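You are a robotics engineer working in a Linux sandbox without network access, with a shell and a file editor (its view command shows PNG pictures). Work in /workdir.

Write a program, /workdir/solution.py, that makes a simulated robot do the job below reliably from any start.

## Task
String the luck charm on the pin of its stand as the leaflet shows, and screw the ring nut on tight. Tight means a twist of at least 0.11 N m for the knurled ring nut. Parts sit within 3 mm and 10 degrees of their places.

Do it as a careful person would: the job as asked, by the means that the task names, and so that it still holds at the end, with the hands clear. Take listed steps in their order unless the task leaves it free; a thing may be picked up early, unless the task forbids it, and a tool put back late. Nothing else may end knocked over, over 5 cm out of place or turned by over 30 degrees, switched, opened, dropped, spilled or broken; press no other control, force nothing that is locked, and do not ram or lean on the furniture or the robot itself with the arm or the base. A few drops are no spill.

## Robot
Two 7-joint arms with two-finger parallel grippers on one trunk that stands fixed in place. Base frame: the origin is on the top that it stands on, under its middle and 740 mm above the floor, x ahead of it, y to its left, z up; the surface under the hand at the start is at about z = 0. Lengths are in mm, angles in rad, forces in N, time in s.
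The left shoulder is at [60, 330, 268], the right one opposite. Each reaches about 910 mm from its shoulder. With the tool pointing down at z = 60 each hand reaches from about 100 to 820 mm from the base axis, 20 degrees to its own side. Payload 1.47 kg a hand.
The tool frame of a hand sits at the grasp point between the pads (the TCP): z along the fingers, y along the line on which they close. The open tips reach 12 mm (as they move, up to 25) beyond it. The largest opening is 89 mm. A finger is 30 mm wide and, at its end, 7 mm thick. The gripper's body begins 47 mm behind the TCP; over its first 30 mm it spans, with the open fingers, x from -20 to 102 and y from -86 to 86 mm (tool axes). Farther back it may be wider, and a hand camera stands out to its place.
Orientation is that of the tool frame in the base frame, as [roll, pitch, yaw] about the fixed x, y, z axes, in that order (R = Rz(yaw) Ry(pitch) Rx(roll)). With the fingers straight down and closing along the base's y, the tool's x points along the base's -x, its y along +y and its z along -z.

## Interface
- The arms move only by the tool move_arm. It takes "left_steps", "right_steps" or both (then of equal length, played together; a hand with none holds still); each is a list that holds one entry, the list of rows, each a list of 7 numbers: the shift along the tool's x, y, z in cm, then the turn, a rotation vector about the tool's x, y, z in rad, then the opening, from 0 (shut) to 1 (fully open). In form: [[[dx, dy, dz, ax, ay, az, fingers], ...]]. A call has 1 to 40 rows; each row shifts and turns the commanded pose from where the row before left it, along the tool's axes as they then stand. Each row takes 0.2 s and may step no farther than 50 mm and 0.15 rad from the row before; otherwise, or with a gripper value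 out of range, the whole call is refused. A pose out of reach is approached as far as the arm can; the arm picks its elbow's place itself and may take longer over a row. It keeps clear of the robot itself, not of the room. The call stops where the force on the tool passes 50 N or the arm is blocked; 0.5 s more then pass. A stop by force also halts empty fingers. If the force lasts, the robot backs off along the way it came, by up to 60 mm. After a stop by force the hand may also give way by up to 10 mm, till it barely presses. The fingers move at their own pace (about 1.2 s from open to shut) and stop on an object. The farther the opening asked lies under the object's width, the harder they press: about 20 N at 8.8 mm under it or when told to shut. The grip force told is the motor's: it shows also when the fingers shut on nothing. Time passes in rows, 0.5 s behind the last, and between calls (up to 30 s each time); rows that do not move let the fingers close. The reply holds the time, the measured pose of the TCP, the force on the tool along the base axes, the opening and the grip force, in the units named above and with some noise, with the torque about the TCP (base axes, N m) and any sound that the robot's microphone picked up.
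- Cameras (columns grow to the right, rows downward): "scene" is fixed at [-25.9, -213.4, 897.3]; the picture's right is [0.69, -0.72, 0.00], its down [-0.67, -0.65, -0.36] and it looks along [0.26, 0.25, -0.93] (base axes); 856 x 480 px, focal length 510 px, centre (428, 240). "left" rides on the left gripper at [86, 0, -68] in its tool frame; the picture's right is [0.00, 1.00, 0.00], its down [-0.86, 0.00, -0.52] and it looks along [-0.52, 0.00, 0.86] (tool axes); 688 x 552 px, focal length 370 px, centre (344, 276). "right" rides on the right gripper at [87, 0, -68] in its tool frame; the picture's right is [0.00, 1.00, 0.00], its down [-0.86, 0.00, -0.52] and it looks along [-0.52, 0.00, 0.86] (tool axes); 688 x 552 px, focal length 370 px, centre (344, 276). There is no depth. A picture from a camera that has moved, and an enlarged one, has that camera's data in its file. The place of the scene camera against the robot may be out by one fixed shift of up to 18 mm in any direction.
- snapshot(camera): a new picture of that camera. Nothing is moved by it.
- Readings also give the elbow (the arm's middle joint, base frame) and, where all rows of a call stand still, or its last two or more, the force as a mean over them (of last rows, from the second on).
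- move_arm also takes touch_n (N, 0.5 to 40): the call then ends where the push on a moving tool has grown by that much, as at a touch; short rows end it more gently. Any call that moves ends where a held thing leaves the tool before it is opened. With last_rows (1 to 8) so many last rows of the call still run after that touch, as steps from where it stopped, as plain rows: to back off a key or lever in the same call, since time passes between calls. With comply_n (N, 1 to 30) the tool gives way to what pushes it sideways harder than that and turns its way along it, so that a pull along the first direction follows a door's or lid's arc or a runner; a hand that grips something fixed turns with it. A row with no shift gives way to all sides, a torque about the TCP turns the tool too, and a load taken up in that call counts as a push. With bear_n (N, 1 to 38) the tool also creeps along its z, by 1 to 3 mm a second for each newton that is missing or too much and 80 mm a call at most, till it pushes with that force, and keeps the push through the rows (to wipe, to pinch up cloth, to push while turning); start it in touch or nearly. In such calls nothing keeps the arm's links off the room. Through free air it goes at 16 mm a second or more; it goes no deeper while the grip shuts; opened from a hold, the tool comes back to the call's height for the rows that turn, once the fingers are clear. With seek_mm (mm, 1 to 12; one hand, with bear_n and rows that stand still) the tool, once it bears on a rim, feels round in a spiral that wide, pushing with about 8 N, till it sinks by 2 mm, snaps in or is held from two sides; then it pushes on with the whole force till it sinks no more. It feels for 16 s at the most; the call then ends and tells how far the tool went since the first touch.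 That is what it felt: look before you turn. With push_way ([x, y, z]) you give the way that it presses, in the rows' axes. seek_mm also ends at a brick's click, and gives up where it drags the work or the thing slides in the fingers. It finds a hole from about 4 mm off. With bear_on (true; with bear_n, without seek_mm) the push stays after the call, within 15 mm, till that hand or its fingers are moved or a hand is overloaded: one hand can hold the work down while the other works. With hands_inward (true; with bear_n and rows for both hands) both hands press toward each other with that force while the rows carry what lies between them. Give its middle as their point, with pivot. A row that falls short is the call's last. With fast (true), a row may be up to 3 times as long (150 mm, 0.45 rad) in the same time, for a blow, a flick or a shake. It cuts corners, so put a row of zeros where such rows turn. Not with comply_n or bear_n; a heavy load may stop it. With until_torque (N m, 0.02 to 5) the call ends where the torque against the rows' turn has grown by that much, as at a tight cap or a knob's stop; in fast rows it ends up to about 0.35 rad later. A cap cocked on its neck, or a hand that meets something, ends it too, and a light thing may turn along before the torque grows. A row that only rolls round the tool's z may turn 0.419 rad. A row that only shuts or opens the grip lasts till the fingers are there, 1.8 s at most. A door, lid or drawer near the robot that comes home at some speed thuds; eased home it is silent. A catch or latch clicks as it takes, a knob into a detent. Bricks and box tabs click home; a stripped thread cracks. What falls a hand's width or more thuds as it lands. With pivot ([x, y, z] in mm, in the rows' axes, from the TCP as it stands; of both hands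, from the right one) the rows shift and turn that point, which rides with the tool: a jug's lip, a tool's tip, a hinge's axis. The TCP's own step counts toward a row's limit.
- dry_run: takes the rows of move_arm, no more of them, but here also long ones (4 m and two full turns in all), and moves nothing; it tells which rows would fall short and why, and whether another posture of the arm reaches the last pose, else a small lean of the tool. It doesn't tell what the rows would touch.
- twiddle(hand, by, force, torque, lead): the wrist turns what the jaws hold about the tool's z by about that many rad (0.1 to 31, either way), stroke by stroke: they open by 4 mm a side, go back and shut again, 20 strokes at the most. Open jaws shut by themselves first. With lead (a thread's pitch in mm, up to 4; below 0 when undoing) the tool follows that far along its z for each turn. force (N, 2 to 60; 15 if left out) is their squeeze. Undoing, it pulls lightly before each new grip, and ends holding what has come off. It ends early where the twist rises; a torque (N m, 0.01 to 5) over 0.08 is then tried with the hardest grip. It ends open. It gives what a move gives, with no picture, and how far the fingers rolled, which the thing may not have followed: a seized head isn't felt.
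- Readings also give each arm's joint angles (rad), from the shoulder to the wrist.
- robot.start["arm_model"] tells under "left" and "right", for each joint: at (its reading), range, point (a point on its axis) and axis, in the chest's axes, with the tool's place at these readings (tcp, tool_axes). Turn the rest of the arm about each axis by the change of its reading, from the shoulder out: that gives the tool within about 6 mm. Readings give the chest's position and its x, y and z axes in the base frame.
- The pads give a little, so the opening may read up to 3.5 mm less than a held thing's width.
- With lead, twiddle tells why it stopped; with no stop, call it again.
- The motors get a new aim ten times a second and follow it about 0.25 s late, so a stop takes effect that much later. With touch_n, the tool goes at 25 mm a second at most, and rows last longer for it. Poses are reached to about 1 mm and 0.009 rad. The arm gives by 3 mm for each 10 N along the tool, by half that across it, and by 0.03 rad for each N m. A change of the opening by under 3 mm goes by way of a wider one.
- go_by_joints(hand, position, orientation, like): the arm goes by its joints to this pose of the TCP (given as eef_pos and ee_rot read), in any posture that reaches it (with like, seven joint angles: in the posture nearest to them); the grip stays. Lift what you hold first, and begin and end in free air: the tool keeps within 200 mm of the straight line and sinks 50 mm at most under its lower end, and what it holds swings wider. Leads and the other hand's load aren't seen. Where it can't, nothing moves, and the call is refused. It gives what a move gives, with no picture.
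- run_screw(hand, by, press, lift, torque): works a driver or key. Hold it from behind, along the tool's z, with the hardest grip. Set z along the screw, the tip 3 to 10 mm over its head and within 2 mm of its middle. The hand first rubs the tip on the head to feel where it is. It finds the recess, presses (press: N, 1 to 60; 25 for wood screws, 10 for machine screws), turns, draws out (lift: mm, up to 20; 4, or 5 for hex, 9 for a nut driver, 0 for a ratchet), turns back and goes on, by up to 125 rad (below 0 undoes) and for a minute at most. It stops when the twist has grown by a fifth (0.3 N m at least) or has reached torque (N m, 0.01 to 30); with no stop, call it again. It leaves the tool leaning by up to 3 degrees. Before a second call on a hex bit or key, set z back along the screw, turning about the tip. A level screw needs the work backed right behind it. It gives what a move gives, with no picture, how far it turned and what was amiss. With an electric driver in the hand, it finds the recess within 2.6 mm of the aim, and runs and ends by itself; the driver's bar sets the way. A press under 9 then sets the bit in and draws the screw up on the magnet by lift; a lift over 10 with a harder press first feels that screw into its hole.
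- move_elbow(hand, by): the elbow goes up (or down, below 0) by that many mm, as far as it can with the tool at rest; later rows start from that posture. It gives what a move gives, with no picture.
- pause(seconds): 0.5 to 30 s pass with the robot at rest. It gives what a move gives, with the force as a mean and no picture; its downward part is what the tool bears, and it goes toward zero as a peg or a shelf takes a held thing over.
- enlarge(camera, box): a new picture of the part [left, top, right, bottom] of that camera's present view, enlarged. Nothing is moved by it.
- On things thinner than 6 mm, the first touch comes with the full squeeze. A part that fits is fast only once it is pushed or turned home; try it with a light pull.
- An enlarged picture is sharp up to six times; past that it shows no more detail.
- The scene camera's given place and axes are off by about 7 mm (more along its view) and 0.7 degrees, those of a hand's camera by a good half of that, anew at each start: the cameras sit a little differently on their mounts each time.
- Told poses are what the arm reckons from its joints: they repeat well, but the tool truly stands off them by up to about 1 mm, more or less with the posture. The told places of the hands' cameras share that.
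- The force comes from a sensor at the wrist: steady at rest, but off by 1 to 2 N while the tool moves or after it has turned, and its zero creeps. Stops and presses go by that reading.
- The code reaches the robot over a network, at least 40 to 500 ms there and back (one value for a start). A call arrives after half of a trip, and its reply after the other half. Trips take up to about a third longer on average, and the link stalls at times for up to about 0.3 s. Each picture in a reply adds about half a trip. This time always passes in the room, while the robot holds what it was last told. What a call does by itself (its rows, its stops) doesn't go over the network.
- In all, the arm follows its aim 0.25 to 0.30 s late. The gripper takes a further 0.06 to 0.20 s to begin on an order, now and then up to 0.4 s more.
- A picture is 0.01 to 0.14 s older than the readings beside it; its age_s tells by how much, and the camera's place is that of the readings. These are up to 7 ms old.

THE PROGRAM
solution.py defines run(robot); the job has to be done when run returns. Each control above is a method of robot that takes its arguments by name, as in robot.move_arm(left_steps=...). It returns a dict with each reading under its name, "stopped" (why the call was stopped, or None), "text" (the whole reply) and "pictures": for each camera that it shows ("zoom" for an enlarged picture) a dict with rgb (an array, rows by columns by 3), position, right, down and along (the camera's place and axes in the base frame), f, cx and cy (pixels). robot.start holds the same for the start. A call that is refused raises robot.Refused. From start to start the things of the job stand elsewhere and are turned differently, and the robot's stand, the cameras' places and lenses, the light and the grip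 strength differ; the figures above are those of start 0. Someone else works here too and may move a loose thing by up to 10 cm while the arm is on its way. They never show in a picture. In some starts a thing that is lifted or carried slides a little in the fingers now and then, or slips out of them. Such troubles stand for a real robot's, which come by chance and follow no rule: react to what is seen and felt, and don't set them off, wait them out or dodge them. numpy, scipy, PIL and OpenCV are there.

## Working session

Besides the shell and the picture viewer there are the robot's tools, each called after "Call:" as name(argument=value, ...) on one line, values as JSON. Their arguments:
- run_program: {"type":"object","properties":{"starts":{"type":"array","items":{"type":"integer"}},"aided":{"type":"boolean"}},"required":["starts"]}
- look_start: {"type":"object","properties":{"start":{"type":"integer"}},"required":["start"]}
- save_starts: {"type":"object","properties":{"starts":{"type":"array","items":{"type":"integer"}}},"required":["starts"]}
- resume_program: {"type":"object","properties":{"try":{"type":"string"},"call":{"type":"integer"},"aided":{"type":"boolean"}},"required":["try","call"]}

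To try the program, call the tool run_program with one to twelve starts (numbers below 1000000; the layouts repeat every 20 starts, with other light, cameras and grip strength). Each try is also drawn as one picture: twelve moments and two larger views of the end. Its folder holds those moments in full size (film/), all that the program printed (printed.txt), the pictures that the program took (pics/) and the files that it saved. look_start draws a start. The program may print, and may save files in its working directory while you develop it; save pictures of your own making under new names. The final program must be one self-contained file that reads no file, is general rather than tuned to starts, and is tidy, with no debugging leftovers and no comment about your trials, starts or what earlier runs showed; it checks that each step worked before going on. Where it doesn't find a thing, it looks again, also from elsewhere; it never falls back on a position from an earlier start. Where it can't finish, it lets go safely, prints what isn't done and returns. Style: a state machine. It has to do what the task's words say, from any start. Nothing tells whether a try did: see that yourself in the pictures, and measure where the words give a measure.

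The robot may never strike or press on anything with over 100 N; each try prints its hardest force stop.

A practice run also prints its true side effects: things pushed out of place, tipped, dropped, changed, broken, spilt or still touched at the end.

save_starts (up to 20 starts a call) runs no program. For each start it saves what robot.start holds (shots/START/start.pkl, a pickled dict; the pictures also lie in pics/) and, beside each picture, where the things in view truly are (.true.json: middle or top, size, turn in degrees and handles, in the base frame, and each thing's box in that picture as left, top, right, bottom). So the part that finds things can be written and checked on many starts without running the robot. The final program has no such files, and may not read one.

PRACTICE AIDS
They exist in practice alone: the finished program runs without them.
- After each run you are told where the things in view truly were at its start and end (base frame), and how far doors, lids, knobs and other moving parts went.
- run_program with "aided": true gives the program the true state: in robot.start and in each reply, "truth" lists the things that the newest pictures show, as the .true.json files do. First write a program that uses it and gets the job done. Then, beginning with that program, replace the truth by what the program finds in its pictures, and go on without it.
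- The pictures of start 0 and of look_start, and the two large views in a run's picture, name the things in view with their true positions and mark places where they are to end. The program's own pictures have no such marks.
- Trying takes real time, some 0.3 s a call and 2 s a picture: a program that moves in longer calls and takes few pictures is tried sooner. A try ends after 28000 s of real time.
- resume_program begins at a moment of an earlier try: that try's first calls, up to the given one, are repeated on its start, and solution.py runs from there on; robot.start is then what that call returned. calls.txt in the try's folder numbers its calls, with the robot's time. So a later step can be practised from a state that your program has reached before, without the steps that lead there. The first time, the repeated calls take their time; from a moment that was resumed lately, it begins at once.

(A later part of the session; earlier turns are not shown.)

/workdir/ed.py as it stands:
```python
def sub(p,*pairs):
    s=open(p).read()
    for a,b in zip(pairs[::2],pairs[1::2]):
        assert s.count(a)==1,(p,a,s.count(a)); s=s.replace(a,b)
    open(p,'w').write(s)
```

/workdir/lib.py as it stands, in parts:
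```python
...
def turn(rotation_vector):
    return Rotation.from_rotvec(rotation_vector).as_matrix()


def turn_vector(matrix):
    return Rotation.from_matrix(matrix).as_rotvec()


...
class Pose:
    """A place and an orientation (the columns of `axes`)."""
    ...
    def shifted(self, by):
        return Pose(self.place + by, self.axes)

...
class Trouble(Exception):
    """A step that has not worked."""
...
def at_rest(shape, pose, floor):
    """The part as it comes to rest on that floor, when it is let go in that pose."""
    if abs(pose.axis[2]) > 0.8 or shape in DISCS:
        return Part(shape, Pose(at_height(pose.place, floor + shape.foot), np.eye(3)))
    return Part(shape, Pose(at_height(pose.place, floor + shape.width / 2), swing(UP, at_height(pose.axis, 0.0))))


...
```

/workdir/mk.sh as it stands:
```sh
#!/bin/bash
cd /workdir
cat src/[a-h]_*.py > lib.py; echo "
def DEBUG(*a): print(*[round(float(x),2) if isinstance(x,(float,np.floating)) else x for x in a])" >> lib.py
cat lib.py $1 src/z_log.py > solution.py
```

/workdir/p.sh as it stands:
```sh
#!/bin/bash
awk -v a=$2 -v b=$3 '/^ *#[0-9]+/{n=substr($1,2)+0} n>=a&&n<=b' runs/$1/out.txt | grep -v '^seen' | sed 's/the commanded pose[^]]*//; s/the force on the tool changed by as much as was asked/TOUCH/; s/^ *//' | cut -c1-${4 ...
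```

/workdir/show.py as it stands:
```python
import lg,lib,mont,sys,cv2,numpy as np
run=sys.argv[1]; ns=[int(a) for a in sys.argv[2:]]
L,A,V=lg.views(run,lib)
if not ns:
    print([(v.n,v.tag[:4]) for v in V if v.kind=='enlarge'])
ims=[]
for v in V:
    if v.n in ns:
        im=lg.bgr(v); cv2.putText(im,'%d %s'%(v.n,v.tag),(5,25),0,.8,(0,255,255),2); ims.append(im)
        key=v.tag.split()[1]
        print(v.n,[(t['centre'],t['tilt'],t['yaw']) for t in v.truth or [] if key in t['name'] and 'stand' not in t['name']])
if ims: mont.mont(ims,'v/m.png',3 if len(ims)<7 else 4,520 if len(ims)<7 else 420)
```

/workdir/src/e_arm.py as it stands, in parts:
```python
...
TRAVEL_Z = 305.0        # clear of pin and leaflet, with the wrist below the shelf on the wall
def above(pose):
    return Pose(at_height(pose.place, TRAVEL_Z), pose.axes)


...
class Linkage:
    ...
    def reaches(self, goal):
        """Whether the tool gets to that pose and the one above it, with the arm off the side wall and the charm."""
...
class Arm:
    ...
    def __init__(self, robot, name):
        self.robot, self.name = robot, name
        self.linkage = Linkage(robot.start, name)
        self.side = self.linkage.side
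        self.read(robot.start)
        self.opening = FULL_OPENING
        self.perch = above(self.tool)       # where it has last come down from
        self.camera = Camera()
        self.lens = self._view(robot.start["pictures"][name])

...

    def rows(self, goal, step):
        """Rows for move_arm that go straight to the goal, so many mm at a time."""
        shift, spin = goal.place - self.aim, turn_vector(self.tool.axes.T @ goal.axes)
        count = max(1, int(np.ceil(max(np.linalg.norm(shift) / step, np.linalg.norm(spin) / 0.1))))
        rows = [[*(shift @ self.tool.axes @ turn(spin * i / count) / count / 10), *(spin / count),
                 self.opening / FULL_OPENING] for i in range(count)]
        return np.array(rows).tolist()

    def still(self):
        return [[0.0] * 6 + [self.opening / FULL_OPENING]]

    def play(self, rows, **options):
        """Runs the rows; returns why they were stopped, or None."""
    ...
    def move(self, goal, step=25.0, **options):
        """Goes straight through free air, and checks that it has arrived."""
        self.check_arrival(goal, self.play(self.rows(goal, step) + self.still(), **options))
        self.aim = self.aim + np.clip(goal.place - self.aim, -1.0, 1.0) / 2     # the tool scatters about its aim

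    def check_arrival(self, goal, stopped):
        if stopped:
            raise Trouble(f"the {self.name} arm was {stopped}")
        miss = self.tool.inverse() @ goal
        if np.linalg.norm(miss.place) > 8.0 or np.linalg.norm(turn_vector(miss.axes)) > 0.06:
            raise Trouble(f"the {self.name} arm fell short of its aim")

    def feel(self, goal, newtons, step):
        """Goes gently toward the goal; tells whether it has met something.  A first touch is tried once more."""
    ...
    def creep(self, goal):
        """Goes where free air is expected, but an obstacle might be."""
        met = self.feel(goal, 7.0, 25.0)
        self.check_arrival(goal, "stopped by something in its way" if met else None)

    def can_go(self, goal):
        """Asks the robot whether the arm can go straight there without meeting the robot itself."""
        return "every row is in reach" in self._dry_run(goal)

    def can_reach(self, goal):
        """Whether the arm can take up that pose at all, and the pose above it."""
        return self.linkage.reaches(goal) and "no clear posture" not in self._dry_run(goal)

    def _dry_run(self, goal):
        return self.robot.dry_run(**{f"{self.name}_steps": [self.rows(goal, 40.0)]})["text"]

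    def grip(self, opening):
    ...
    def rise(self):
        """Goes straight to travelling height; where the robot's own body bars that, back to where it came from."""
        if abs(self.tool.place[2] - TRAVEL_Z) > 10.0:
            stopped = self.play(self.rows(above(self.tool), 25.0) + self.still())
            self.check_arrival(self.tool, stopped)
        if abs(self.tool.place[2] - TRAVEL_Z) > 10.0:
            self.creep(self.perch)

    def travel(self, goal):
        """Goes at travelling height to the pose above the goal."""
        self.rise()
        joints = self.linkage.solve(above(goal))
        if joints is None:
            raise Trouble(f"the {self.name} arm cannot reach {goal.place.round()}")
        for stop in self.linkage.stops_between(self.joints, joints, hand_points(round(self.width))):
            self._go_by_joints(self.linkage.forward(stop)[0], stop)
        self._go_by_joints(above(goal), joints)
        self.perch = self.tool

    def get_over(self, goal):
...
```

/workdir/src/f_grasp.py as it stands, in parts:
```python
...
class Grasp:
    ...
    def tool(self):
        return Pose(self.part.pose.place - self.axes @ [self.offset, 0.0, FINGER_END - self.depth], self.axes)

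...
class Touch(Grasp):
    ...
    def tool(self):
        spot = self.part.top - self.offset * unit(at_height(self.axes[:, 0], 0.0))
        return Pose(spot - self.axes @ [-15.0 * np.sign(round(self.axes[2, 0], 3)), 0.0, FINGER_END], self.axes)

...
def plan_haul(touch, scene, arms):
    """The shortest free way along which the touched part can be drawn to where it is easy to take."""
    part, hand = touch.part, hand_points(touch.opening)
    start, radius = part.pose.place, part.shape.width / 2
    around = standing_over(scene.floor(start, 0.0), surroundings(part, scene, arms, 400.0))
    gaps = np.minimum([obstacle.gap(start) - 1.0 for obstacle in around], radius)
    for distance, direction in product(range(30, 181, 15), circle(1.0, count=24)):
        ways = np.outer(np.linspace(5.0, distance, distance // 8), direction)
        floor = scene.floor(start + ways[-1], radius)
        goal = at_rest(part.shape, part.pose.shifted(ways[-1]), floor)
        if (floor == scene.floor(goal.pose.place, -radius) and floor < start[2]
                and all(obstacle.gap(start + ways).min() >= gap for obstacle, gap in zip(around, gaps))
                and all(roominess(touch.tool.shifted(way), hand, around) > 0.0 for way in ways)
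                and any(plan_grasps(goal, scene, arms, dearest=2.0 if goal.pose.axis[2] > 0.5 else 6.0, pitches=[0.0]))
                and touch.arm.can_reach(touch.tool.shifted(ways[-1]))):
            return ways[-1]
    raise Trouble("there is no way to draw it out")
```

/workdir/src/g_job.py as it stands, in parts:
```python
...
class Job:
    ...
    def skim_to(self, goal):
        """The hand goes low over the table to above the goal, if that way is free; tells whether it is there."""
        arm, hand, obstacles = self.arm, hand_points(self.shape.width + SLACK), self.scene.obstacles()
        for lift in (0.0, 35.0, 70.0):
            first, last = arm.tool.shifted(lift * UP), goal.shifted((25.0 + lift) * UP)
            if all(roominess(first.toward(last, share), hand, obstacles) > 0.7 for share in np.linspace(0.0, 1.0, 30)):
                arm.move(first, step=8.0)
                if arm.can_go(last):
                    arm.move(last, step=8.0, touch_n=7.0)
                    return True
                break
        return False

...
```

```bash
cd /workdir && ./p.sh 025_start130 296 334 340; ./p.sh 025_start130 28 48 250
```

```text
#296 dry_run  every row is in reach
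grasp Gright [ 350.21 -289.89   12.9 ] 2.36 -0.6 4 0.0 5.92 2.75
#297 455s move_arm r 4  [355.3, -295.1, 247.3] F [-4.9, -3.9, 6.4] T -0.53 w 36.5 0.2 [-0.2 -0.2  0.   2.2  0.3  1.6  0.5] 
#298 458s move_arm r 4 {'touch_n': 7.0} [355.5, -295.6, 191.1] F [-0.1, -0.2, -0.2] T -0.02 w 36.5 0.0 [-0.2 -0.2  0.   2.3  0.3  1.5  0.5] 
#299 enlarge {'camera': 'right'} 
#300 464s move_arm r 6 {'touch_n': 7.0} [353.4, -293.6, 80.6] F [0.1, 0.2, 0.0] T 0.01 w 36.5 0.1 [-0.2  0.1  0.   2.5  0.4  1.1  0.4] 
#301 enlarge {'camera': 'right'} 
#302 dry_run  every row is in reach
STATE PICK lacquer bead
#303 465s move_arm r 2  [352.9, -292.7, 74.8] F [0.0, 0.1, 0.2] T 0.01 w 36.5 0.0 [-0.2  0.1  0.   2.5  0.4  1.1  0.4] 
#304 468s move_arm r 3 {'touch_n': 7.0} [352.7, -293.0, 38.4] F [-0.1, -0.1, -0.3] T -0.02 w 36.5 0.1 [-0.2  0.2  0.   2.5  0.4  1.   0.4] 
#305 470s move_arm r 8 {'touch_n': 4.0} [353.2, -291.9, 31.0] F [0.1, 0.0, 0.1] T 0.01 w 36.5 0.0 [-0.2  0.2  0.   2.5  0.4  1.   0.3] 
#306 enlarge {'camera': 'right'} 
#307 471s move_arm r 1  [353.2, -291.9, 31.0] F [-0.1, 0.0, 0.1] T 0.0 w 25.2 21.1 [-0.2  0.2  0.   2.5  0.4  1.   0.3] 
expected [ 4.38  0.66 18.85] [ 0.76 -0.   -0.65]
#308 474s move_arm r 8  [353.3, -291.9, 55.7] F [0.0, 0.0, -0.1] T 0.0 w 25.2 20.6 [-0.2  0.1  0.   2.5  0.4  1.1  0.4] 
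#309 enlarge {'camera': 'right'} 
held [ 6.33 -0.23 17.16] [ 0.75  0.05 -0.66] 0.36
STATE FIND_PIN lacquer bead
STATE PUT_DOWN lacquer bead
#310 475s move_arm r 2  [353.3, -291.9, 55.6] F [0.2, -0.3, 0.0] T -0.01 w 25.2 19.8 [-0.2  0.1  0.   2.5  0.4  1.1  0.4] 
#311 dry_run  every row is in reach
#312 481s move_arm r 22 {'touch_n': 7.0} [338.6, -303.2, 52.0] F [1.3, 0.2, -0.6] T 0.16 w 25.2 20.4 [-0.2 -0.2 -0.1  3.   1.7  0.7 -2.7] 
#313 482s move_arm r 2 {'touch_n': 7.0} [338.4, -302.2, 52.9] F [0.0, -0.1, -0.1] T 0.0 w 25.2 20.3 [-0.2 -0.2 -0.1  3.   1.7  0.7 -2.7] 
#314 486s move_arm r 28 {'touch_n': 4.0} [338.7, -302.4, 28.0] F [-0.1, -0.5, 0.2] T 0.02 w 25.2 19.7 [-0.2 -0.1 -0.1  3.   1.8  0.8 -2.9] ["stopped in row 19 (right hand): TOUCH; ]
#315 487s move_arm r 12 {'touch_n': 4.0} [338.5, -302.4, 28.0] F [-0.2, -0.2, 0.7] T 0.0 w 25.2 21.0 [-0.2 -0.1 -0.1  3.   1.8  0.8 -2.9] ["stopped in row 2 (right hand): TOUCH; ]
#316 488s move_arm r 1  [338.5, -302.3, 28.0] F [-0.1, -0.1, 0.2] T 0.0 w 37.2 0.0 [-0.2 -0.1 -0.1  3.   1.8  0.8 -2.9] 
STATE APPROACH lacquer bead
#317 489s move_arm r 13  [338.7, -302.4, 52.8] F [0.0, 0.1, 0.0] T -0.03 w 37.2 0.1 [-0.2 -0.2 -0.1  3.   1.7  0.7 -2.7] ["right hand out of reach, approached as far as the arm can: row 2 (row 2: the arm would meet the robot's body; short by 22.0 mm and 0.0 rad)"]
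#318 490s move_arm r 22 {'touch_n': 7.0} [338.8, -302.5, 52.7] F [0.0, -0.2, 0.1] T 0.02 w 37.2 0.0 [-0.2 -0.2 -0.1  3.   1.7  0.7 -2.7] ["right hand out of reach, approached as far as the arm can: row 1 (row 1: the arm would meet the robot's body; short by 11.0 mm and 0.087 rad)"]
Setback with the lacquer bead in APPROACH: the right arm fell short of its aim
STATE RECOVER lacquer bead
#319 493s pause r 0 {'seconds': 2.0} [338.8, -302.5, 52.8] F [0.1, -0.1, 0.0] T 0.02 w 37.2 0.1 [-0.2 -0.2 -0.1  3.   1.7  0.7 -2.7] 
#320 494s move_arm r 1  [338.8, -302.5, 52.8] F [0.1, -0.2, 0.1] T 0.02 w 37.2 0.1 [-0.2 -0.2 -0.1  3.   1.7  0.7 -2.7] 
#321 494s move_arm r 12  [338.8, -302.5, 52.8] F [0.1, -0.3, 0.1] T 0.02 w 37.2 0.1 [-0.2 -0.2 -0.1  3.   1.7  0.7 -2.7] ["right hand out of reach, approached as far as the arm can: row 1 (row 1: the arm would meet the robot's body; short by 23.0 mm and 0.0 rad)"]
#322 495s move_arm r 22 {'touch_n': 7.0} [338.8, -302.4, 52.8] F [0.1, -0.1, 0.0] T 0.01 w 37.2 0.1 [-0.2 -0.2 -0.1  3.   1.7  0.7 -2.7] ["right hand out of reach, approached as far as the arm can: row 1 (row 1: the arm would meet the robot's body; short by 12.0 mm and 0.105 rad)"]
Setback with the lacquer bead in RECOVER: the right arm fell short of its aim
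STATE RECOVER lacquer bead
#323 498s pause r 0 {'seconds': 2.0} [338.8, -302.4, 52.8] F [0.0, 0.1, -0.1] T -0.01 w 37.2 0.1 [-0.2 -0.2 -0.1  3.   1.7  0.7 -2.7] 
#324 499s move_arm r 1  [338.8, -302.4, 52.8] F [0.1, 0.2, -0.2] T -0.01 w 37.2 0.1 [-0.2 -0.2 -0.1  3.   1.7  0.7 -2.7] 
#325 499s move_arm r 12  [338.8, -302.5, 52.8] F [0.0, 0.1, -0.2] T -0.01 w 37.2 0.1 [-0.2 -0.2 -0.1  3.   1.7  0.7 -2.7] ["right hand out of reach, approached as far as the arm can: row 1 (row 1: the arm would meet the robot's body; short by 23.0 mm and 0.0 rad)"]
#326 500s move_arm r 22 {'touch_n': 7.0} [338.8, -302.4, 52.8] F [-0.1, -0.1, -0.1] T 0.0 w 37.2 0.0 [-0.2 -0.2 -0.1  3.   1.7  0.7 -2.7] ["right hand out of reach, approached as far as the arm can: row 1 (row 1: the arm would meet the robot's body; short by 12.0 mm and 0.105 rad)"]
Setback with the lacquer bead in RECOVER: the right arm fell short of its aim
STATE RECOVER lacquer bead
#327 503s pause r 0 {'seconds': 2.0} [338.8, -302.4, 52.8] F [0.1, -0.1, 0.0] T 0.02 w 37.2 0.0 [-0.2 -0.2 -0.1  3.   1.7  0.7 -2.7] 
#328 504s move_arm r 1  [338.8, -302.4, 52.8] F [-0.2, -0.1, 0.1] T 0.0 w 37.2 0.0 [-0.2 -0.2 -0.1  3.   1.7  0.7 -2.7] 
#329 504s move_arm r 12  [338.8, -302.5, 52.8] F [0.0, -0.1, 0.2] T 0.01 w 37.2 0.0 [-0.2 -0.2 -0.1  3.   1.7  0.7 -2.7] ["right hand out of reach, approached as far as the arm can: row 1 (row 1: the arm would meet the robot's body; short by 23.0 mm and 0.0 rad)"]
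#330 505s move_arm r 22 {'touch_n': 7.0} [338.8, -302.4, 52.8] F [0.0, 0.0, -0.1] T 0.0 w 37.2 0.1 [-0.2 -0.2 -0.1  3.   1.7  0.7 -2.7] ["right hand out of reach, approached as far as the arm can: row 1 (row 1: the arm would meet the robot's body; short by 12.0 mm and 0.105 rad)"]
Setback with the lacquer bead in RECOVER: the right arm fell short of its aim
STATE RECOVER lacquer bead
#331 508s pause r 0 {'seconds': 2.0} [338.8, -302.4, 52.8] F [0.2, 0.2, -0.1] T 0.0 w 37.2 0.0 [-0.2 -0.2 -0.1  3.   1.7  0.7 -2.7] 
#332 509s move_arm r 1  [338.8, -302.4, 52.8] F [-0.1, 0.0, -0.2] T 0.0 w 37.2 0.1 [-0.2 -0.2 -0.1  3.   1.7  0.7 -2.7] 
#333 510s move_arm r 12  [338.8, -302.4, 52.8] F [0.2, 0.1, -0.1] T 0.01 w 37.2 0.1 [-0.2 -0.2 -0.1  3.   1.7  0.7 -2.7] ["right hand out of reach, approached as far as the arm can: row 1 (row 1: the arm would meet the robot's body; short by 23.0 mm and 0.0 rad)"]
#334 510s move_arm r 22 {'touch_n': 7.0} [338.8, -302.4, 52.8] F [0.1, 0.0, 0.1] T 0.0 w 37.2 0.1 [-0.2 -0.2 -0.1  3.   1.7  0.7 -2.7] ["right hand out of reach, approached as far as the arm can: row 1 (row 1: the arm would meet the robot's body; short by 12.0 mm and 0.105 rad)"]
Setback with the lacquer bead in RECOVER: the right arm fell short of its aim
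STATE RECOVER lacquer bead

#28 54s go_by_joints r 0  [299.8, -502.4, 305.1] F [-1.9, -1.7, 3.2] T 0.01 w 88.8 0.0 [-0.6 -0.6 -0.   2.4 -0.   1.4 -2.4] 
#29 56s move_arm l 1  [300.2, 329.9, 305.2] F [0.3, 0.2, -0.6] T 0.04 w 35.5 0.0 [ 0.2 -0.7  0.2  2.4 -0.3  1.6  2.1] 
#30 dry_run  left hand would fall short: row 14, 15, 16, 17, 18, 19, 20, 21, 22, 23, 24, 25, 26, 27, 28, 29, 30, 31 (row 14: the arm would meet the robot's body; short by 9.0 mm and 0.087 rad; no clear posture reaches the last pose from here)
#31 dry_run  left hand would fall short: row 30, 31 (row 30: the arm would meet the robot's body; short by 10.0 mm and 0.105 rad; no clear posture reaches the last pose from here)
#32 58s move_arm l 1  [300.2, 329.9, 305.2] F [0.3, 0.2, -0.6] T 0.03 w 29.5 0.0 [ 0.2 -0.7  0.2  2.4 -0.3  1.6  2.1] 
#33 dry_run  every row is in reach
#34 60s go_by_joints l 0  [174.7, 308.9, 305.4] F [-0.3, 1.4, -0.2] T 0.13 w 29.5 0.0 [-0.4 -0.9 -0.   2.5  0.2  2.   0.5] 
#35 dry_run  left hand would fall short: row 6, 7 (row 6: the arm would meet the robot's body; short by 31.0 mm and 0.0 rad; another posture of the arm reaches the last pose)
#36 62s move_arm l 1  [174.7, 308.8, 305.2] F [-0.2, 1.5, -0.2] T 0.14 w 35.5 0.0 [-0.4 -0.9 -0.   2.5  0.2  2.   0.5] 
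#37 dry_run  left hand would fall short: row 15, 16, 17, 18, 19, 20 (row 15: the arm would meet the robot's body; short by 4.0 mm and 0.035 rad; no clear posture reaches the last pose from here)
#38 63s move_arm l 1  [174.7, 308.8, 305.2] F [-0.1, 1.8, -0.2] T 0.14 w 29.5 0.0 [-0.4 -0.9 -0.   2.5  0.2  2.   0.5] 
#39 dry_run  left hand would fall short: row 6, 7 (row 6: the arm would meet the robot's body; short by 32.0 mm and 0.017 rad; no clear posture reaches the last pose from here; it does with the tool turned by [0.14, 0.175, -0.14] rad about the base a
#40 dry_run  left hand would fall short: row 6, 7 (row 6: the arm would meet the robot's body; short by 34.0 mm and 0.035 rad; no clear posture reaches the last pose from here)
#41 dry_run  every row is in reach
#42 65s go_by_joints l 0  [177.2, 308.1, 305.4] F [-0.1, 1.4, -0.1] T 0.11 w 29.5 0.1 [-0.3 -0.9 -0.   2.5  0.2  2.   0.4] 
#43 dry_run  every row is in reach
grasp Gleft [164. 298.   9.] -2.49 -0.5 -4 0.0 -2.18 5.13
#44 66s move_arm l 4  [177.0, 308.1, 246.6] F [-0.4, 1.2, 0.2] T 0.11 w 29.5 0.2 [-0.3 -0.9  0.   2.7  0.2  1.8  0.4] 
#45 70s move_arm l 4 {'touch_n': 7.0} [177.2, 308.2, 190.9] F [0.2, 0.6, -0.1] T 0.03 w 29.5 0.1 [-0.3 -0.9  0.   2.8  0.2  1.7  0.4] 
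#46 enlarge {'camera': 'left'} 
#47 75s move_arm l 6 {'touch_n': 7.0} [177.9, 309.2, 80.8] F [-0.3, -0.3, -0.6] T 0.0 w 29.5 0.0 [-0.2 -0.7  0.   3.1  0.2  1.2  0.3] 
#48 enlarge {'camera': 'left'} 
```

```bash
cd /workdir && python3 - <<'EOF'
from ed import sub
sub('src/e_arm.py','''        self.perch = above(self.tool)       # where it has last come down from
''','''        self.trail = []         # the poses in free air that it has come through since it last travelled
''','''    def rows(self, goal, step):
        """Rows for move_arm that go straight to the goal, so many mm at a time."""
        shift, spin = goal.place - self.aim, turn_vector(self.tool.axes.T @ goal.axes)
        count = max(1, int(np.ceil(max(np.linalg.norm(shift) / step, np.linalg.norm(spin) / 0.1))))
        rows = [[*(shift @ self.tool.axes @ turn(spin * i / count) / count / 10), *(spin / count),
''','''    def rows(self, goal, step, start=None):
        """Rows for move_arm that go straight to the goal, so many mm at a time."""
        start = start or Pose(self.aim, self.tool.axes)
        shift, spin = goal.place - start.place, turn_vector(start.axes.T @ goal.axes)
        count = max(1, int(np.ceil(max(np.linalg.norm(shift) / step, np.linalg.norm(spin) / max(0.1, step / 400.0)))))
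        rows = [[*(shift @ start.axes @ turn(spin * i / count) / count / 10), *(spin / count),
''','''/ 2     # the tool scatters about its aim
''','''/ 2     # the tool scatters about its aim
''','''            raise Trouble(f"the {self.name} arm fell short of its aim")
''','''            raise Trouble(f"the {self.name} arm fell short of its aim")
        self.trail.append(goal)
''','''    def can_go(self, goal):
        """Asks the robot whether the arm can go straight there without meeting the robot itself."""
        return "every row is in reach" in self._dry_run(goal)
''','''    def can_go(self, *poses):
        """Asks the robot whether the arm can go straight from pose to pose without meeting the robot itself."""
        return "every row is in reach" in self._dry_run(*poses)
''','''    def _dry_run(self, goal):
        return self.robot.dry_run(**{f"{self.name}_steps": [self.rows(goal, 40.0)]})["text"]
''','''    def _dry_run(self, *poses):
        rows = [row for start, goal in zip((None, *poses), poses) for row in self.rows(goal, 40.0 * len(poses), start)]
        return self.robot.dry_run(**{f"{self.name}_steps": [rows]})["text"]
''','''bars that, back to where it came from."""
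        if abs(self.tool.place[2] - TRAVEL_Z) > 10.0:
            stopped = self.play(self.rows(above(self.tool), 25.0) + self.still())
            self.check_arrival(self.tool, stopped)
        if abs(self.tool.place[2] - TRAVEL_Z) > 10.0:
            self.creep(self.perch)
''','''bars that, first back the way it came."""
        if abs(self.tool.place[2] - TRAVEL_Z) > 10.0:
            for pose in self.trail[::-1]:
                if self.can_go(above(self.tool)):
                    break
                if self.can_go(pose):
                    self.creep(pose)
            self.move(above(self.tool))
''','''        self.perch = self.tool
''','''        self.trail = [self.tool]
''')
sub('src/g_job.py','''                if arm.can_go(last):
''','''                if arm.can_go(last, goal, above(goal)):
''')
sub('src/f_grasp.py','''        goal = at_rest(part.shape, part.pose.shifted(ways[-1]), floor)
''','''        goal, end = at_rest(part.shape, part.pose.shifted(ways[-1]), floor), touch.tool.shifted(ways[-1])
''','''                and touch.arm.can_reach(touch.tool.shifted(ways[-1]))):''','''                and touch.arm.linkage.reaches(end) and touch.arm.can_go(touch.tool, end, above(end))):''')
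EOF
./p.sh 025_start130 218 228 250;  ./p.sh 025_start130 255 296 200 | grep -v "enlarge\|dry_run  every"; python3 show.py 025_start130 | tr ' ' '\n' | tail -30 | tr '\n' ' '
```

```text
#218 313s move_arm l 8  [212.6, 384.9, 55.7] F [-0.2, 0.1, -0.2] T 0.0 w 25.5 19.8 [-0.1 -0.6 -0.   3.1 -0.2  0.9 -0.4] 
#219 enlarge {'camera': 'left'} 
held [-0.39 -0.03 18.52] [-0.38  0.   -0.92] 0.64
STATE FIND_PIN lacquer bead
#220 dry_run  every row is in reach
#221 dry_run  every row is in reach
#222 dry_run  every row is in reach
#223 dry_run  every row is in reach
#224 317s move_arm l 11  [211.8, 385.0, 304.5] F [-0.2, -0.2, 0.1] T -0.01 w 25.5 19.8 [-0.1 -0.9 -0.   2.5 -0.2  1.8 -0.5] 
#225 319s go_by_joints l 0  [267.9, 188.3, 305.6] F [0.0, -0.3, 0.0] T -0.02 w 25.5 18.9 [ 0.3 -0.5  0.3  2.3  0.   1.7 -0.4] 
#226 321s go_by_joints l 0  [105.5, -19.9, 306.5] F [-0.5, -0.6, -0.1] T -0.03 w 16.0 0.1 [ 1.4 -0.1  0.1  1.9 -0.   1.7 -0.1] ['heard: thud', 'stopped (left hand): the held thing left the tool; ]
Setback with the lacquer bead in FIND_PIN: the left arm was stopped (left hand): the held thing left the tool; 
STATE RECOVER lacquer bead
#227 324s pause r 0 {'seconds': 2.0} [300.0, -501.8, 304.6] F [0.8, 1.1, -1.8] T -0.01 w 50.0 0.0 [-0.6 -0.6 -0.   2.4 -0.   1.4 -2.4] 
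#228 326s move_arm l 1  [106.3, -20.7, 306.6] F [-0.1, -0.2, 0.1] T -0.02 w 37.2 0.0 [ 1.4 -0.1  0.1  1.9 -0.   1.7 -0.1] 
STATE SURVEY lacquer bead

#255 371s go_by_joints l 0  [300.0, 540.6, 304.7] F [-0.5, -0.8, -0.2] T -0.01 w 37.2 0.1 [-0.7 -0.5 -0.   2.3 -0.   1.4 -2.4] 
#256 373s move_arm r 1  [299.9, -501.9, 304.5] F [0.8, 1.0, -1.9] T -0.01 w 36.8 0.0 [-0.6 -0.6 -0.   2.4 -0.   1.4 -2.4] 
#258 376s go_by_joints r 0  [297.2, -27.3, 305.4] F [2.4, 2.8, -4.7] T -0.02 w 36.8 0.0 [ 0.4 -0.4  0.4  2.1  0.1  1.3 -2.2] 
grasp Gright [304.  -28.   13.1] -0.13 0.0 -7 0.0 9.0 0.39
#260 378s move_arm r 4  [297.4, -27.3, 246.4] F [2.5, 2.9, -4.9] T -0.02 w 36.8 0.0 [ 0.4 -0.3  0.4  2.3  0.2  1.2 -2.2] 
#261 381s move_arm r 4 {'touch_n': 7.0} [297.1, -26.7, 188.9] F [0.1, -0.1, 0.1] T 0.0 w 36.8 0.0 [ 0.4 -0.3  0.5  2.4  0.1  1.  -2.2] 
#263 387s move_arm r 6 {'touch_n': 7.0} [297.7, -29.0, 79.2] F [-0.3, 0.0, 0.0] T 0.0 w 36.8 0.0 [ 0.4 -0.   0.5  2.5  0.   0.6 -2.1] 
#265 390s move_arm r 11  [296.5, -29.3, 305.2] F [0.0, -0.1, 0.0] T -0.01 w 36.8 0.1 [ 0.4 -0.4  0.4  2.1  0.1  1.3 -2.2] 
#266 394s move_arm r 1  [296.5, -29.2, 304.9] F [0.0, 0.2, 0.0] T -0.01 w 36.8 0.0 [ 0.4 -0.4  0.4  2.1  0.1  1.3 -2.2] 
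#268 395s go_by_joints r 0  [298.9, -29.8, 304.9] F [0.0, 0.1, -0.3] T -0.01 w 36.8 0.1 [ 0.4 -0.4  0.4  2.1  0.1  1.3 -2.4] 
grasp Gright [305.51 -29.87  13.  ] -0.0 0.0 -7 0.0 9.0 6.19
#270 396s move_arm r 4  [297.5, -29.9, 247.2] F [0.0, 0.0, -0.4] T 0.0 w 36.8 0.0 [ 0.4 -0.3  0.4  2.3  0.1  1.2 -2.4] 
#271 399s move_arm r 4 {'touch_n': 7.0} [298.2, -29.8, 189.1] F [-0.2, 0.1, 0.0] T 0.0 w 36.8 0.1 [ 0.4 -0.3  0.4  2.4  0.1  1.  -2.3] 
#273 405s move_arm r 6 {'touch_n': 7.0} [297.8, -30.2, 79.5] F [0.1, 0.2, 0.0] T -0.01 w 36.8 0.0 [ 0.4 -0.   0.5  2.6  0.   0.6 -2.3] 
STATE PICK lacquer bead
#276 407s move_arm r 2  [299.1, -29.6, 73.0] F [-0.2, -0.2, -0.2] T -0.01 w 36.8 0.0 [ 0.4  0.   0.5  2.5 -0.   0.6 -2.2] 
#277 409s move_arm r 3 {'touch_n': 7.0} [298.4, -30.0, 35.6] F [0.0, -0.1, -0.1] T 0.0 w 36.8 0.0 [ 0.4  0.1  0.4  2.6 -0.1  0.5 -2.2] 
#278 411s move_arm r 7 {'touch_n': 4.0} [298.6, -29.9, 29.1] F [0.1, -0.1, 0.0] T 0.0 w 36.8 0.0 [ 0.4  0.1  0.4  2.6 -0.1  0.4 -2.1] 
#280 413s move_arm r 1  [298.6, -29.9, 29.2] F [0.3, -0.1, 0.1] T 0.0 w 26.0 22.7 [ 0.4  0.1  0.4  2.6 -0.1  0.4 -2.1] 
expected [-6.84 -0.18 16.21] [ 0.06  0.99 -0.08]
#281 415s move_arm r 8  [299.4, -30.7, 54.3] F [-0.2, 0.0, 0.1] T 0.0 w 26.0 22.8 [ 0.4  0.1  0.5  2.6 -0.   0.5 -2.2] 
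STATE FIND_PIN lacquer bead
STATE PUT_DOWN lacquer bead
#282 418s move_arm r 10  [299.1, -30.1, 124.4] F [0.2, 0.0, 0.1] T 0.0 w 26.0 23.5 [ 0.4 -0.1  0.5  2.5  0.1  0.8 -2.3] 
#284 430s move_arm r 35 {'touch_n': 7.0} [344.6, -294.7, 123.6] F [1.0, 1.2, -2.4] T -0.01 w 26.0 22.9 [ 1.3 -1.  -1.1  2.7 -1.   1.2 -3.1] 
#285 433s move_arm r 4 {'touch_n': 7.0} [344.8, -294.9, 54.2] F [0.1, -0.2, -0.2] T -0.01 w 26.0 23.3 [ 1.4 -0.9 -1.4  2.8 -1.2  1.  -3. ] 
#286 438s move_arm r 28 {'touch_n': 4.0} [345.3, -294.7, 29.1] F [0.0, 0.3, 0.7] T 0.0 w 26.0 23.1 [ 1.4 -0.9 -1.5  2.8 -1.3  1.  -3. ] ["stopped in row 19 (right hand): TOUCH; ]
#287 439s move_arm r 11 {'touch_n': 4.0} [345.3, -294.7, 29.1] F [0.3, 0.0, 0.2] T 0.0 w 26.0 23.2 [ 1.4 -0.9 -1.5  2.8 -1.3  1.  -3. ] ["stopped in row 3 (right hand): TOUCH; ]
#288 440s move_arm r 1  [345.2, -294.7, 29.1] F [0.0, 0.0, -0.1] T 0.0 w 36.8 0.1 [ 1.4 -0.9 -1.5  2.8 -1.3  1.  -3. ] 
STATE APPROACH lacquer bead
#289 443s move_arm r 13  [343.9, -294.4, 304.8] F [0.1, -0.1, -0.2] T -0.01 w 36.8 0.0 [ 1.6 -1.2 -0.8  2.3 -0.7  1.9 -2.9] 
#290 dry_run  right hand would fall short: row 6, 7, 8, 9, 10, 11, 12, 13, 14, 15, 16, 17 (row 6: joint 2, 7 at its end (1 is at the shoulder); short by 17.0 mm and 0.105 rad; another posture of the a
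#291 447s go_by_joints r 0  [259.5, -305.1, 305.0] F [-2.5, -2.5, 4.0] T -0.01 w 36.8 0.1 [ 0.1 -0.9  0.   2.5 -0.   1.6 -2.2] 
#292 448s go_by_joints r 0  [261.2, -305.5, 305.1] F [-3.5, -3.3, 5.4] T -0.07 w 36.5 0.1 [ 0.1 -0.8  0.   2.4  0.   1.7 -1.4] 
#293 450s go_by_joints r 0  [262.9, -305.5, 305.0] F [-4.3, -4.0, 6.5] T -0.2 w 36.5 0.0 [ 0.  -0.7  0.   2.4  0.1  1.7 -0.7] 
#294 452s go_by_joints r 0  [265.0, -305.3, 305.1] F [-4.7, -4.1, 6.8] T -0.35 w 36.8 0.0 [-0.1 -0.6 -0.   2.3  0.2  1.8 -0.1] 
#295 453s go_by_joints r 0  [355.5, -294.9, 304.8] F [-4.6, -3.9, 6.5] T -0.51 w 36.5 0.1 [-0.2 -0.2  0.   2.1  0.3  1.8  0.6] 
grasp Gright [ 350.21 -289.89   12.9 ] 2.36 -0.6 4 0.0 5.92 2.75

(192, 'THRE'), (199, 'INSP'), (209, 'APPR'), (211, 'APPR'), (216, 'PICK'), (219, 'PICK'), (262, 'APPR'), (264, 'APPR'), (272, 'APPR'), (274, 'APPR'), (279, 'PICK'), (299, 'APPR'), (301, 'APPR'), (306, 'PICK'), (309, 'PICK')] 
```

```bash
cd /workdir && sed -i 's/check_arrival/note_arrival/' src/e_arm.py && python3 - <<'EOF'
from ed import sub
sub('src/e_arm.py','''    def note_arrival(self, goal, stopped):
''','''    def note_arrival(self, goal, stopped):
        """Checks that the tool is at the goal, and adds that to the trail."""
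''','"""Goes straight through free air, and checks that it has arrived."""','"""Goes straight through free air."""')
EOF
./mk.sh
```

```text
(no output)
```

Call:
run_program(starts=[130,100,102,103,106,108,112,114])

```text
start 130: the program ran to its end; ended at 777 s after 448 calls; force stops 0; side effects: none; picture: runs/026_start130/film.png
truly, at the start (base frame, mm): stringing stand middle [152.0, -15.0, 106.0], turned 18.0 degrees; rosewood bead middle [166.0, 300.0, 9.0], turned 19.0 degrees; large brass coin middle [185.0, -150.0, 19.0], turned -90.0 degrees; jade disc middle [255.0, -150.0, 23.0], turned -90.0 degrees; lacquer bead middle [207.0, 386.0, 13.0], turned 40.0 degrees; jade disc middle [255.0, -225.0, 23.0], turned -90.0 degrees; large brass coin middle [185.0, -225.0, 19.0], turned -90.0 degrees; porcelain bead middle [305.0, 319.0, 9.0], turned 79.0 degrees; knurled ring nut middle [139.0, -203.0, 19.0], turned 102.0 degrees; luck charm leaflet middle [415.0, -10.0, 133.0], turned -91.0 degrees; amber bead middle [255.0, 120.0, 18.0], turned -90.0 degrees; bead board middle [220.0, 185.0, 4.0], turned -90.0 degrees; onyx bead middle [185.0, 250.0, 17.0], turned -90.0 degrees; coin board middle [220.0, -215.0, 11.0], turned -90.0 degrees
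truly, at the end (base frame, mm): stringing stand middle [152.0, -15.0, 106.0], turned 18.0 degrees; rosewood bead middle [152.0, -15.0, 127.0], turned 112.0 degrees; jade disc middle [152.0, -15.0, 143.0], turned -82.0 degrees; lacquer bead middle [151.0, -15.0, 160.0], turned -44.0 degrees; jade disc middle [152.0, -15.0, 178.0], turned -139.0 degrees; large brass coin middle [152.0, -15.0, 184.0], turned -86.0 degrees; porcelain bead middle [152.0, -15.0, 193.0], turned 14.0 degrees; knurled ring nut middle [152.0, -15.0, 221.0], turned 69.0 degrees; red t-shirt middle [99.0, 757.0, 43.0], its own corners (two of the hem, then the upper outer ends) [[18.0, 769.0, 7.0], [107.0, 784.0, 6.0], [118.0, 657.0, 6.0], [45.0, 833.0, 7.0]], the middle of its top edge [187.0, 697.0, 7.0], 16% lying open; coin board middle [220.0, -215.0, 11.0], turned -90.0 degrees; onyx bead middle [185.0, 250.0, 17.0], turned -90.0 degrees

start 100: the program ran to its end; ended at 800 s after 404 calls; force stops 0; side effects: none; picture: runs/026_start100/film.png
truly, at the start (base frame, mm): stringing stand middle [245.0, -15.0, 106.0], turned 168.0 degrees; rosewood bead middle [367.0, 256.0, 9.0], turned -83.0 degrees; large brass coin middle [235.0, -150.0, 19.0], turned -90.0 degrees; jade disc middle [305.0, -150.0, 23.0], turned -90.0 degrees; lacquer bead middle [285.0, 221.0, 21.0], turned 12.0 degrees; jade disc middle [305.0, -225.0, 23.0], turned -90.0 degrees; large brass coin middle [235.0, -225.0, 19.0], turned -90.0 degrees; porcelain bead middle [173.0, 255.0, 9.0], turned 151.0 degrees; knurled ring nut middle [351.0, -90.0, 19.0], turned 176.0 degrees; luck charm leaflet middle [477.0, -54.0, 133.0], turned -90.0 degrees; amber bead middle [308.0,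 149.0, 18.0], turned -92.0 degrees; bead board middle [275.0, 215.0, 4.0], turned -92.0 degrees; onyx bead middle [243.0, 281.0, 17.0], turned -92.0 degrees; coin board middle [270.0, -215.0, 11.0], turned -90.0 degrees
truly, at the end (base frame, mm): stringing stand middle [245.0, -15.0, 106.0], turned 168.0 degrees; jade disc middle [245.0, -15.0, 143.0], turned -52.0 degrees; lacquer bead middle [245.0, -15.0, 160.0], turned -41.0 degrees; jade disc middle [245.0, -15.0, 178.0], turned -41.0 degrees; large brass coin middle [245.0, -15.0, 184.0], turned -56.0 degrees; porcelain bead middle [245.0, -14.0, 193.0], turned 133.0 degrees; knurled ring nut middle [245.0, -15.0, 221.0], turned 115.0 degrees; onyx bead middle [243.0, 281.0, 17.0], turned -92.0 degrees; coin board middle [270.0, -215.0, 11.0], turned -90.0 degrees; bamboo washing basket middle [50.0, 750.0, 38.0], turned -90.0 degrees; bead board middle [275.0, 215.0, 4.0], turned -92.0 degrees

start 102: the program ran to its end; ended at 684 s after 364 calls; force stops 0; side effects: none; picture: runs/026_start102/film.png
truly, at the start (base frame, mm): stringing stand middle [283.0, 37.0, 106.0], turned -74.0 degrees; rosewood bead middle [371.0, 311.0, 17.0], turned -154.0 degrees; large brass coin middle [335.0, -100.0, 19.0], turned -90.0 degrees; jade disc middle [405.0, -100.0, 23.0], turned -90.0 degrees; lacquer bead middle [382.0, 264.0, 21.0], turned -97.0 degrees; jade disc middle [405.0, -175.0, 23.0], turned -90.0 degrees; large brass coin middle [335.0, -175.0, 19.0], turned -90.0 degrees; porcelain bead middle [358.0, 218.0, 17.0], turned -173.0 degrees; knurled ring nut middle [451.0, -316.0, 19.0], turned 81.0 degrees; luck charm leaflet middle [565.0, 109.0, 133.0], turned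 -87.0 degrees; amber bead middle [398.0, 188.0, 18.0], turned -81.0 degrees; coin board middle [370.0, -165.0, 11.0], turned -90.0 degrees; bead board middle [353.0, 247.0, 4.0], turned -81.0 degrees; onyx bead middle [308.0, 306.0, 17.0], turned -81.0 degrees
truly, at the end (base frame, mm): stringing stand middle [283.0, 37.0, 106.0], turned -74.0 degrees; rosewood bead middle [283.0, 37.0, 127.0], turned 166.0 degrees; jade disc middle [283.0, 37.0, 143.0], turned -76.0 degrees; lacquer bead middle [283.0, 37.0, 160.0], turned -127.0 degrees; jade disc middle [283.0, 37.0, 178.0], turned -68.0 degrees; large brass coin middle [283.0, 37.0, 184.0], turned -49.0 degrees; porcelain bead middle [283.0, 38.0, 193.0], turned 159.0 degrees; knurled ring nut middle [283.0, 37.0, 221.0], turned 105.0 degrees; onyx bead middle [308.0, 306.0, 17.0], turned -81.0 degrees; red t-shirt middle [249.0, 807.0, 43.0], its own corners (two of the hem, then the upper outer ends) [[168.0, 819.0, 7.0], [257.0, 834.0, 6.0], [268.0, 707.0, 6.0], [195.0, 883.0, 7.0]], the middle of its top edge [337.0, 747.0, 7.0], 16% lying open; bamboo washing basket middle [150.0, 800.0, 38.0], turned -90.0 degrees; bead board middle [353.0, 247.0, 4.0], turned -81.0 degrees; coin board middle [371.0, -165.0, 11.0], turned -90.0 degrees

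start 103: the program ran to its end; ended at 820 s after 417 calls; force stops 0; side effects: none; picture: runs/026_start103/film.png
truly, at the start (base frame, mm): stringing stand middle [184.0, 38.0, 106.0], turned 80.0 degrees; rosewood bead middle [270.0, 262.0, 17.0], turned -88.0 degrees; large brass coin middle [235.0, -100.0, 19.0], turned -90.0 degrees; jade disc middle [305.0, -100.0, 23.0], turned -90.0 degrees; lacquer bead middle [335.0, 95.0, 13.0], turned -131.0 degrees; jade disc middle [305.0, -175.0, 23.0], turned -90.0 degrees; large brass coin middle [235.0, -175.0, 19.0], turned -90.0 degrees; porcelain bead middle [367.0, 340.0, 9.0], turned 147.0 degrees; knurled ring nut middle [165.0, -121.0, 19.0], turned 29.0 degrees; luck charm leaflet middle [480.0, 35.0, 133.0], turned -90.0 degrees; amber bead middle [292.0, 181.0, 18.0], turned -91.0 degrees; coin board middle [270.0, -165.0, 11.0], turned -90.0 degrees; bead board middle [258.0, 247.0, 4.0], turned -91.0 degrees; onyx bead middle [224.0, 312.0, 17.0], turned -91.0 degrees
truly, at the end (base frame, mm): stringing stand middle [184.0, 38.0, 106.0], turned 80.0 degrees; jade disc middle [184.0, 38.0, 143.0], turned -65.0 degrees; jade disc middle [184.0, 38.0, 178.0], turned -40.0 degrees; large brass coin middle [184.0, 38.0, 184.0], turned -44.0 degrees; porcelain bead middle [184.0, 38.0, 193.0], turned 82.0 degrees; knurled ring nut middle [184.0, 38.0, 221.0], turned 20.0 degrees; onyx bead middle [224.0, 312.0, 17.0], turned -91.0 degrees; red t-shirt middle [149.0, 807.0, 43.0], its own corners (two of the hem, then the upper outer ends) [[68.0, 819.0, 7.0], [157.0, 834.0, 6.0], [168.0, 707.0, 6.0], [95.0, 883.0, 7.0]], the middle of its top edge [237.0, 747.0, 7.0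], 16% lying open; bead board middle [258.0, 247.0, 4.0], turned -91.0 degrees; coin board middle [271.0, -165.0, 11.0], turned -90.0 degrees

start 106: the program ran to its end; ended at 657 s after 374 calls; force stops 0; side effects: none; picture: runs/026_start106/film.png
truly, at the start (base frame, mm): stringing stand middle [341.0, 39.0, 106.0], turned -91.0 degrees; rosewood bead middle [264.0, -96.0, 9.0], turned -38.0 degrees; large brass coin middle [335.0, -100.0, 19.0], turned -90.0 degrees; jade disc middle [405.0, -100.0, 23.0], turned -90.0 degrees; lacquer bead middle [242.0, 234.0, 13.0], turned -103.0 degrees; jade disc middle [405.0, -175.0, 23.0], turned -90.0 degrees; large brass coin middle [335.0, -175.0, 19.0], turned -90.0 degrees; porcelain bead middle [473.0, 325.0, 9.0], turned 143.0 degrees; knurled ring nut middle [456.0, -210.0, 21.0], turned -78.0 degrees; luck charm leaflet middle [569.0, 38.0, 133.0], turned -92.0 degrees; amber bead middle [405.0, 170.0, 18.0], turned -90.0 degrees; coin board middle [370.0, -165.0, 11.0], turned -90.0 degrees; bead board middle [370.0, 235.0, 4.0], turned -90.0 degrees; onyx bead middle [335.0, 300.0, 17.0], turned -90.0 degrees
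truly, at the end (base frame, mm): stringing stand middle [341.0, 39.0, 106.0], turned -91.0 degrees; jade disc middle [342.0, 39.0, 143.0], turned -70.0 degrees; lacquer bead middle [342.0, 39.0, 160.0], turned -124.0 degrees; jade disc middle [342.0, 39.0, 178.0], turned -73.0 degrees; large brass coin middle [342.0, 39.0, 184.0], turned -56.0 degrees; porcelain bead middle [342.0, 40.0, 193.0], turned 99.0 degrees; knurled ring nut middle [341.0, 39.0, 221.0], turned -64.0 degrees; onyx bead middle [335.0, 300.0, 17.0], turned -90.0 degrees; red t-shirt middle [249.0, 807.0, 43.0], its own corners (two of the hem, then the upper outer ends) [[168.0, 819.0, 7.0], [257.0, 834.0, 6.0], [268.0, 707.0, 6.0], [195.0, 883.0, 7.0]], the middle of its top edge [337.0, 747.0, 7.0], 16% lying open; bamboo washing basket middle [150.0, 800.0, 38.0], turned -90.0 degrees; bead board middle [370.0, 235.0, 4.0], turned -90.0 degrees; coin board middle [370.0, -165.0, 11.0], turned -90.0 degrees

start 108: the program ran to its end; ended at 752 s after 361 calls; force stops 0; side effects: none; picture: runs/026_start108/film.png
truly, at the start (base frame, mm): stringing stand middle [336.0, -79.0, 106.0], turned 89.0 degrees; large brass coin middle [291.0, -201.0, 19.0], turned -88.0 degrees; jade disc middle [361.0, -199.0, 23.0], turned -88.0 degrees; lacquer bead middle [399.0, 270.0, 13.0], turned -165.0 degrees; jade disc middle [363.0, -274.0, 23.0], turned -88.0 degrees; large brass coin middle [293.0, -276.0, 19.0], turned -88.0 degrees; porcelain bead middle [210.0, -95.0, 9.0], turned -31.0 degrees; luck charm leaflet middle [520.0, -56.0, 133.0], turned -89.0 degrees; coin board middle [328.0, -265.0, 11.0], turned -88.0 degrees; amber bead middle [361.0, 70.0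, 18.0], turned -82.0 degrees; bead board middle [317.0, 130.0, 4.0], turned -82.0 degrees; onyx bead middle [273.0, 189.0, 17.0], turned -82.0 degrees
truly, at the end (base frame, mm): stringing stand middle [336.0, -79.0, 106.0], turned 89.0 degrees; lacquer bead middle [336.0, -79.0, 160.0], turned 158.0 degrees; jade disc middle [336.0, -79.0, 178.0], turned -67.0 degrees; large brass coin middle [336.0, -79.0, 184.0], turned -65.0 degrees; porcelain bead middle [336.0, -79.0, 193.0], turned -68.0 degrees; knurled ring nut middle [336.0, -79.0, 221.0], turned -6.0 degrees; red t-shirt middle [199.0, 707.0, 43.0], its own corners (two of the hem, then the upper outer ends) [[118.0, 719.0, 7.0], [207.0, 734.0, 6.0], [218.0, 607.0, 6.0], [145.0, 783.0, 7.0]], the middle of its top edge [287.0, 647.0, 7.0], 16% lying open; bamboo washing basket middle [100.0, 700.0, 38.0], turned -90.0 degrees; coin board middle [328.0, -265.0, 11.0], turned -88.0 degrees; checked towel middle [-6.0, 700.0, 22.0], its own corners [[-98.0, 799.0, 31.0], [-98.0, 593.0, 34.0], [89.0, 606.0, 6.0], [100.0, 817.0, 6.0]], 36% lying open

start 112: the program ran to its end; ended at 850 s after 400 calls; force stops 0; side effects: none; picture: runs/026_start112/film.png
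truly, at the start (base frame, mm): stringing stand middle [296.0, -56.0, 106.0], turned -95.0 degrees; rosewood bead middle [266.0, 142.0, 9.0], turned -92.0 degrees; large brass coin middle [335.0, -200.0, 19.0], turned -90.0 degrees; jade disc middle [405.0, -200.0, 23.0], turned -90.0 degrees; lacquer bead middle [410.0, 274.0, 13.0], turned -74.0 degrees; jade disc middle [405.0, -275.0, 23.0], turned -90.0 degrees; large brass coin middle [335.0, -275.0, 19.0], turned -90.0 degrees; porcelain bead middle [258.0, 59.0, 9.0], turned -85.0 degrees; knurled ring nut middle [356.0, -397.0, 19.0], turned 20.0 degrees; amber bead middle [405.0, 70.0, 18.0], turned -90.0 degrees; coin board middle [370.0, -265.0, 11.0], turned -90.0 degrees; luck charm leaflet middle [566.0, -48.0, 133.0], turned -87.0 degrees; bead board middle [370.0, 135.0, 4.0], turned -90.0 degrees; onyx bead middle [335.0, 200.0, 17.0], turned -90.0 degrees
truly, at the end (base frame, mm): stringing stand middle [296.0, -56.0, 106.0], turned -95.0 degrees; jade disc middle [296.0, -56.0, 143.0], turned -63.0 degrees; jade disc middle [295.0, -56.0, 178.0], turned -61.0 degrees; large brass coin middle [296.0, -56.0, 184.0], turned -59.0 degrees; porcelain bead middle [296.0, -56.0, 193.0], turned -105.0 degrees; knurled ring nut middle [296.0, -56.0, 221.0], turned -35.0 degrees; red t-shirt middle [249.0, 707.0, 43.0], its own corners (two of the hem, then the upper outer ends) [[168.0, 719.0, 7.0], [257.0, 734.0, 6.0], [268.0, 607.0, 6.0], [195.0, 783.0, 7.0]], the middle of its top edge [337.0, 647.0, 7.0], 16% lying open; bamboo washing basket middle [150.0, 700.0, 38.0], turned -90.0 degrees; coin board middle [370.0, -265.0, 11.0], turned -90.0 degrees; checked towel middle [44.0, 700.0, 22.0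], its own corners [[-48.0, 799.0, 31.0], [-48.0, 593.0, 34.0], [139.0, 606.0, 6.0], [150.0, 817.0, 6.0]], 36% lying open; onyx bead middle [335.0, 200.0, 17.0], turned -90.0 degrees

start 114: the program ran to its end; ended at 717 s after 373 calls; force stops 0; side effects: none; picture: runs/026_start114/film.png
truly, at the start (base frame, mm): stringing stand middle [172.0, -1.0, 106.0], turned -91.0 degrees; rosewood bead middle [125.0, 136.0, 9.0], turned 171.0 degrees; large brass coin middle [185.0, -150.0, 19.0], turned -90.0 degrees; jade disc middle [255.0, -150.0, 23.0], turned -90.0 degrees; lacquer bead middle [344.0, 274.0, 13.0], turned 102.0 degrees; jade disc middle [255.0, -225.0, 23.0], turned -90.0 degrees; large brass coin middle [185.0, -225.0, 19.0], turned -90.0 degrees; porcelain bead middle [237.0, 168.0, 17.0], turned 132.0 degrees; knurled ring nut middle [313.0, -258.0, 19.0], turned 126.0 degrees; luck charm leaflet middle [418.0, -4.0, 133.0], turned -87.0 degrees; amber bead middle [255.0, 120.0, 18.0], turned -90.0 degrees; bead board middle [220.0, 185.0, 4.0], turned -90.0 degrees; coin board middle [220.0, -215.0, 11.0], turned -90.0 degrees; onyx bead middle [185.0, 250.0, 17.0], turned -90.0 degrees
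truly, at the end (base frame, mm): stringing stand middle [172.0, -1.0, 106.0], turned -91.0 degrees; jade disc middle [172.0, -1.0, 143.0], turned -15.0 degrees; lacquer bead middle [172.0, -2.0, 160.0], turned 39.0 degrees; jade disc middle [172.0, -1.0, 178.0], turned -51.0 degrees; large brass coin middle [172.0, -1.0, 184.0], turned -76.0 degrees; porcelain bead middle [171.0, -2.0, 193.0], turned 63.0 degrees; knurled ring nut middle [172.0, -1.0, 221.0], turned 151.0 degrees; red t-shirt middle [99.0, 757.0, 43.0], its own corners (two of the hem, then the upper outer ends) [[18.0, 769.0, 7.0], [107.0, 784.0, 6.0], [118.0, 657.0, 6.0], [45.0, 833.0, 7.0]], the middle of its top edge [187.0, 697.0, 7.0], 16% lying open; coin board middle [220.0, -215.0, 11.0], turned -90.0 degrees; onyx bead middle [185.0, 250.0, 17.0], turned -90.0 degrees
```

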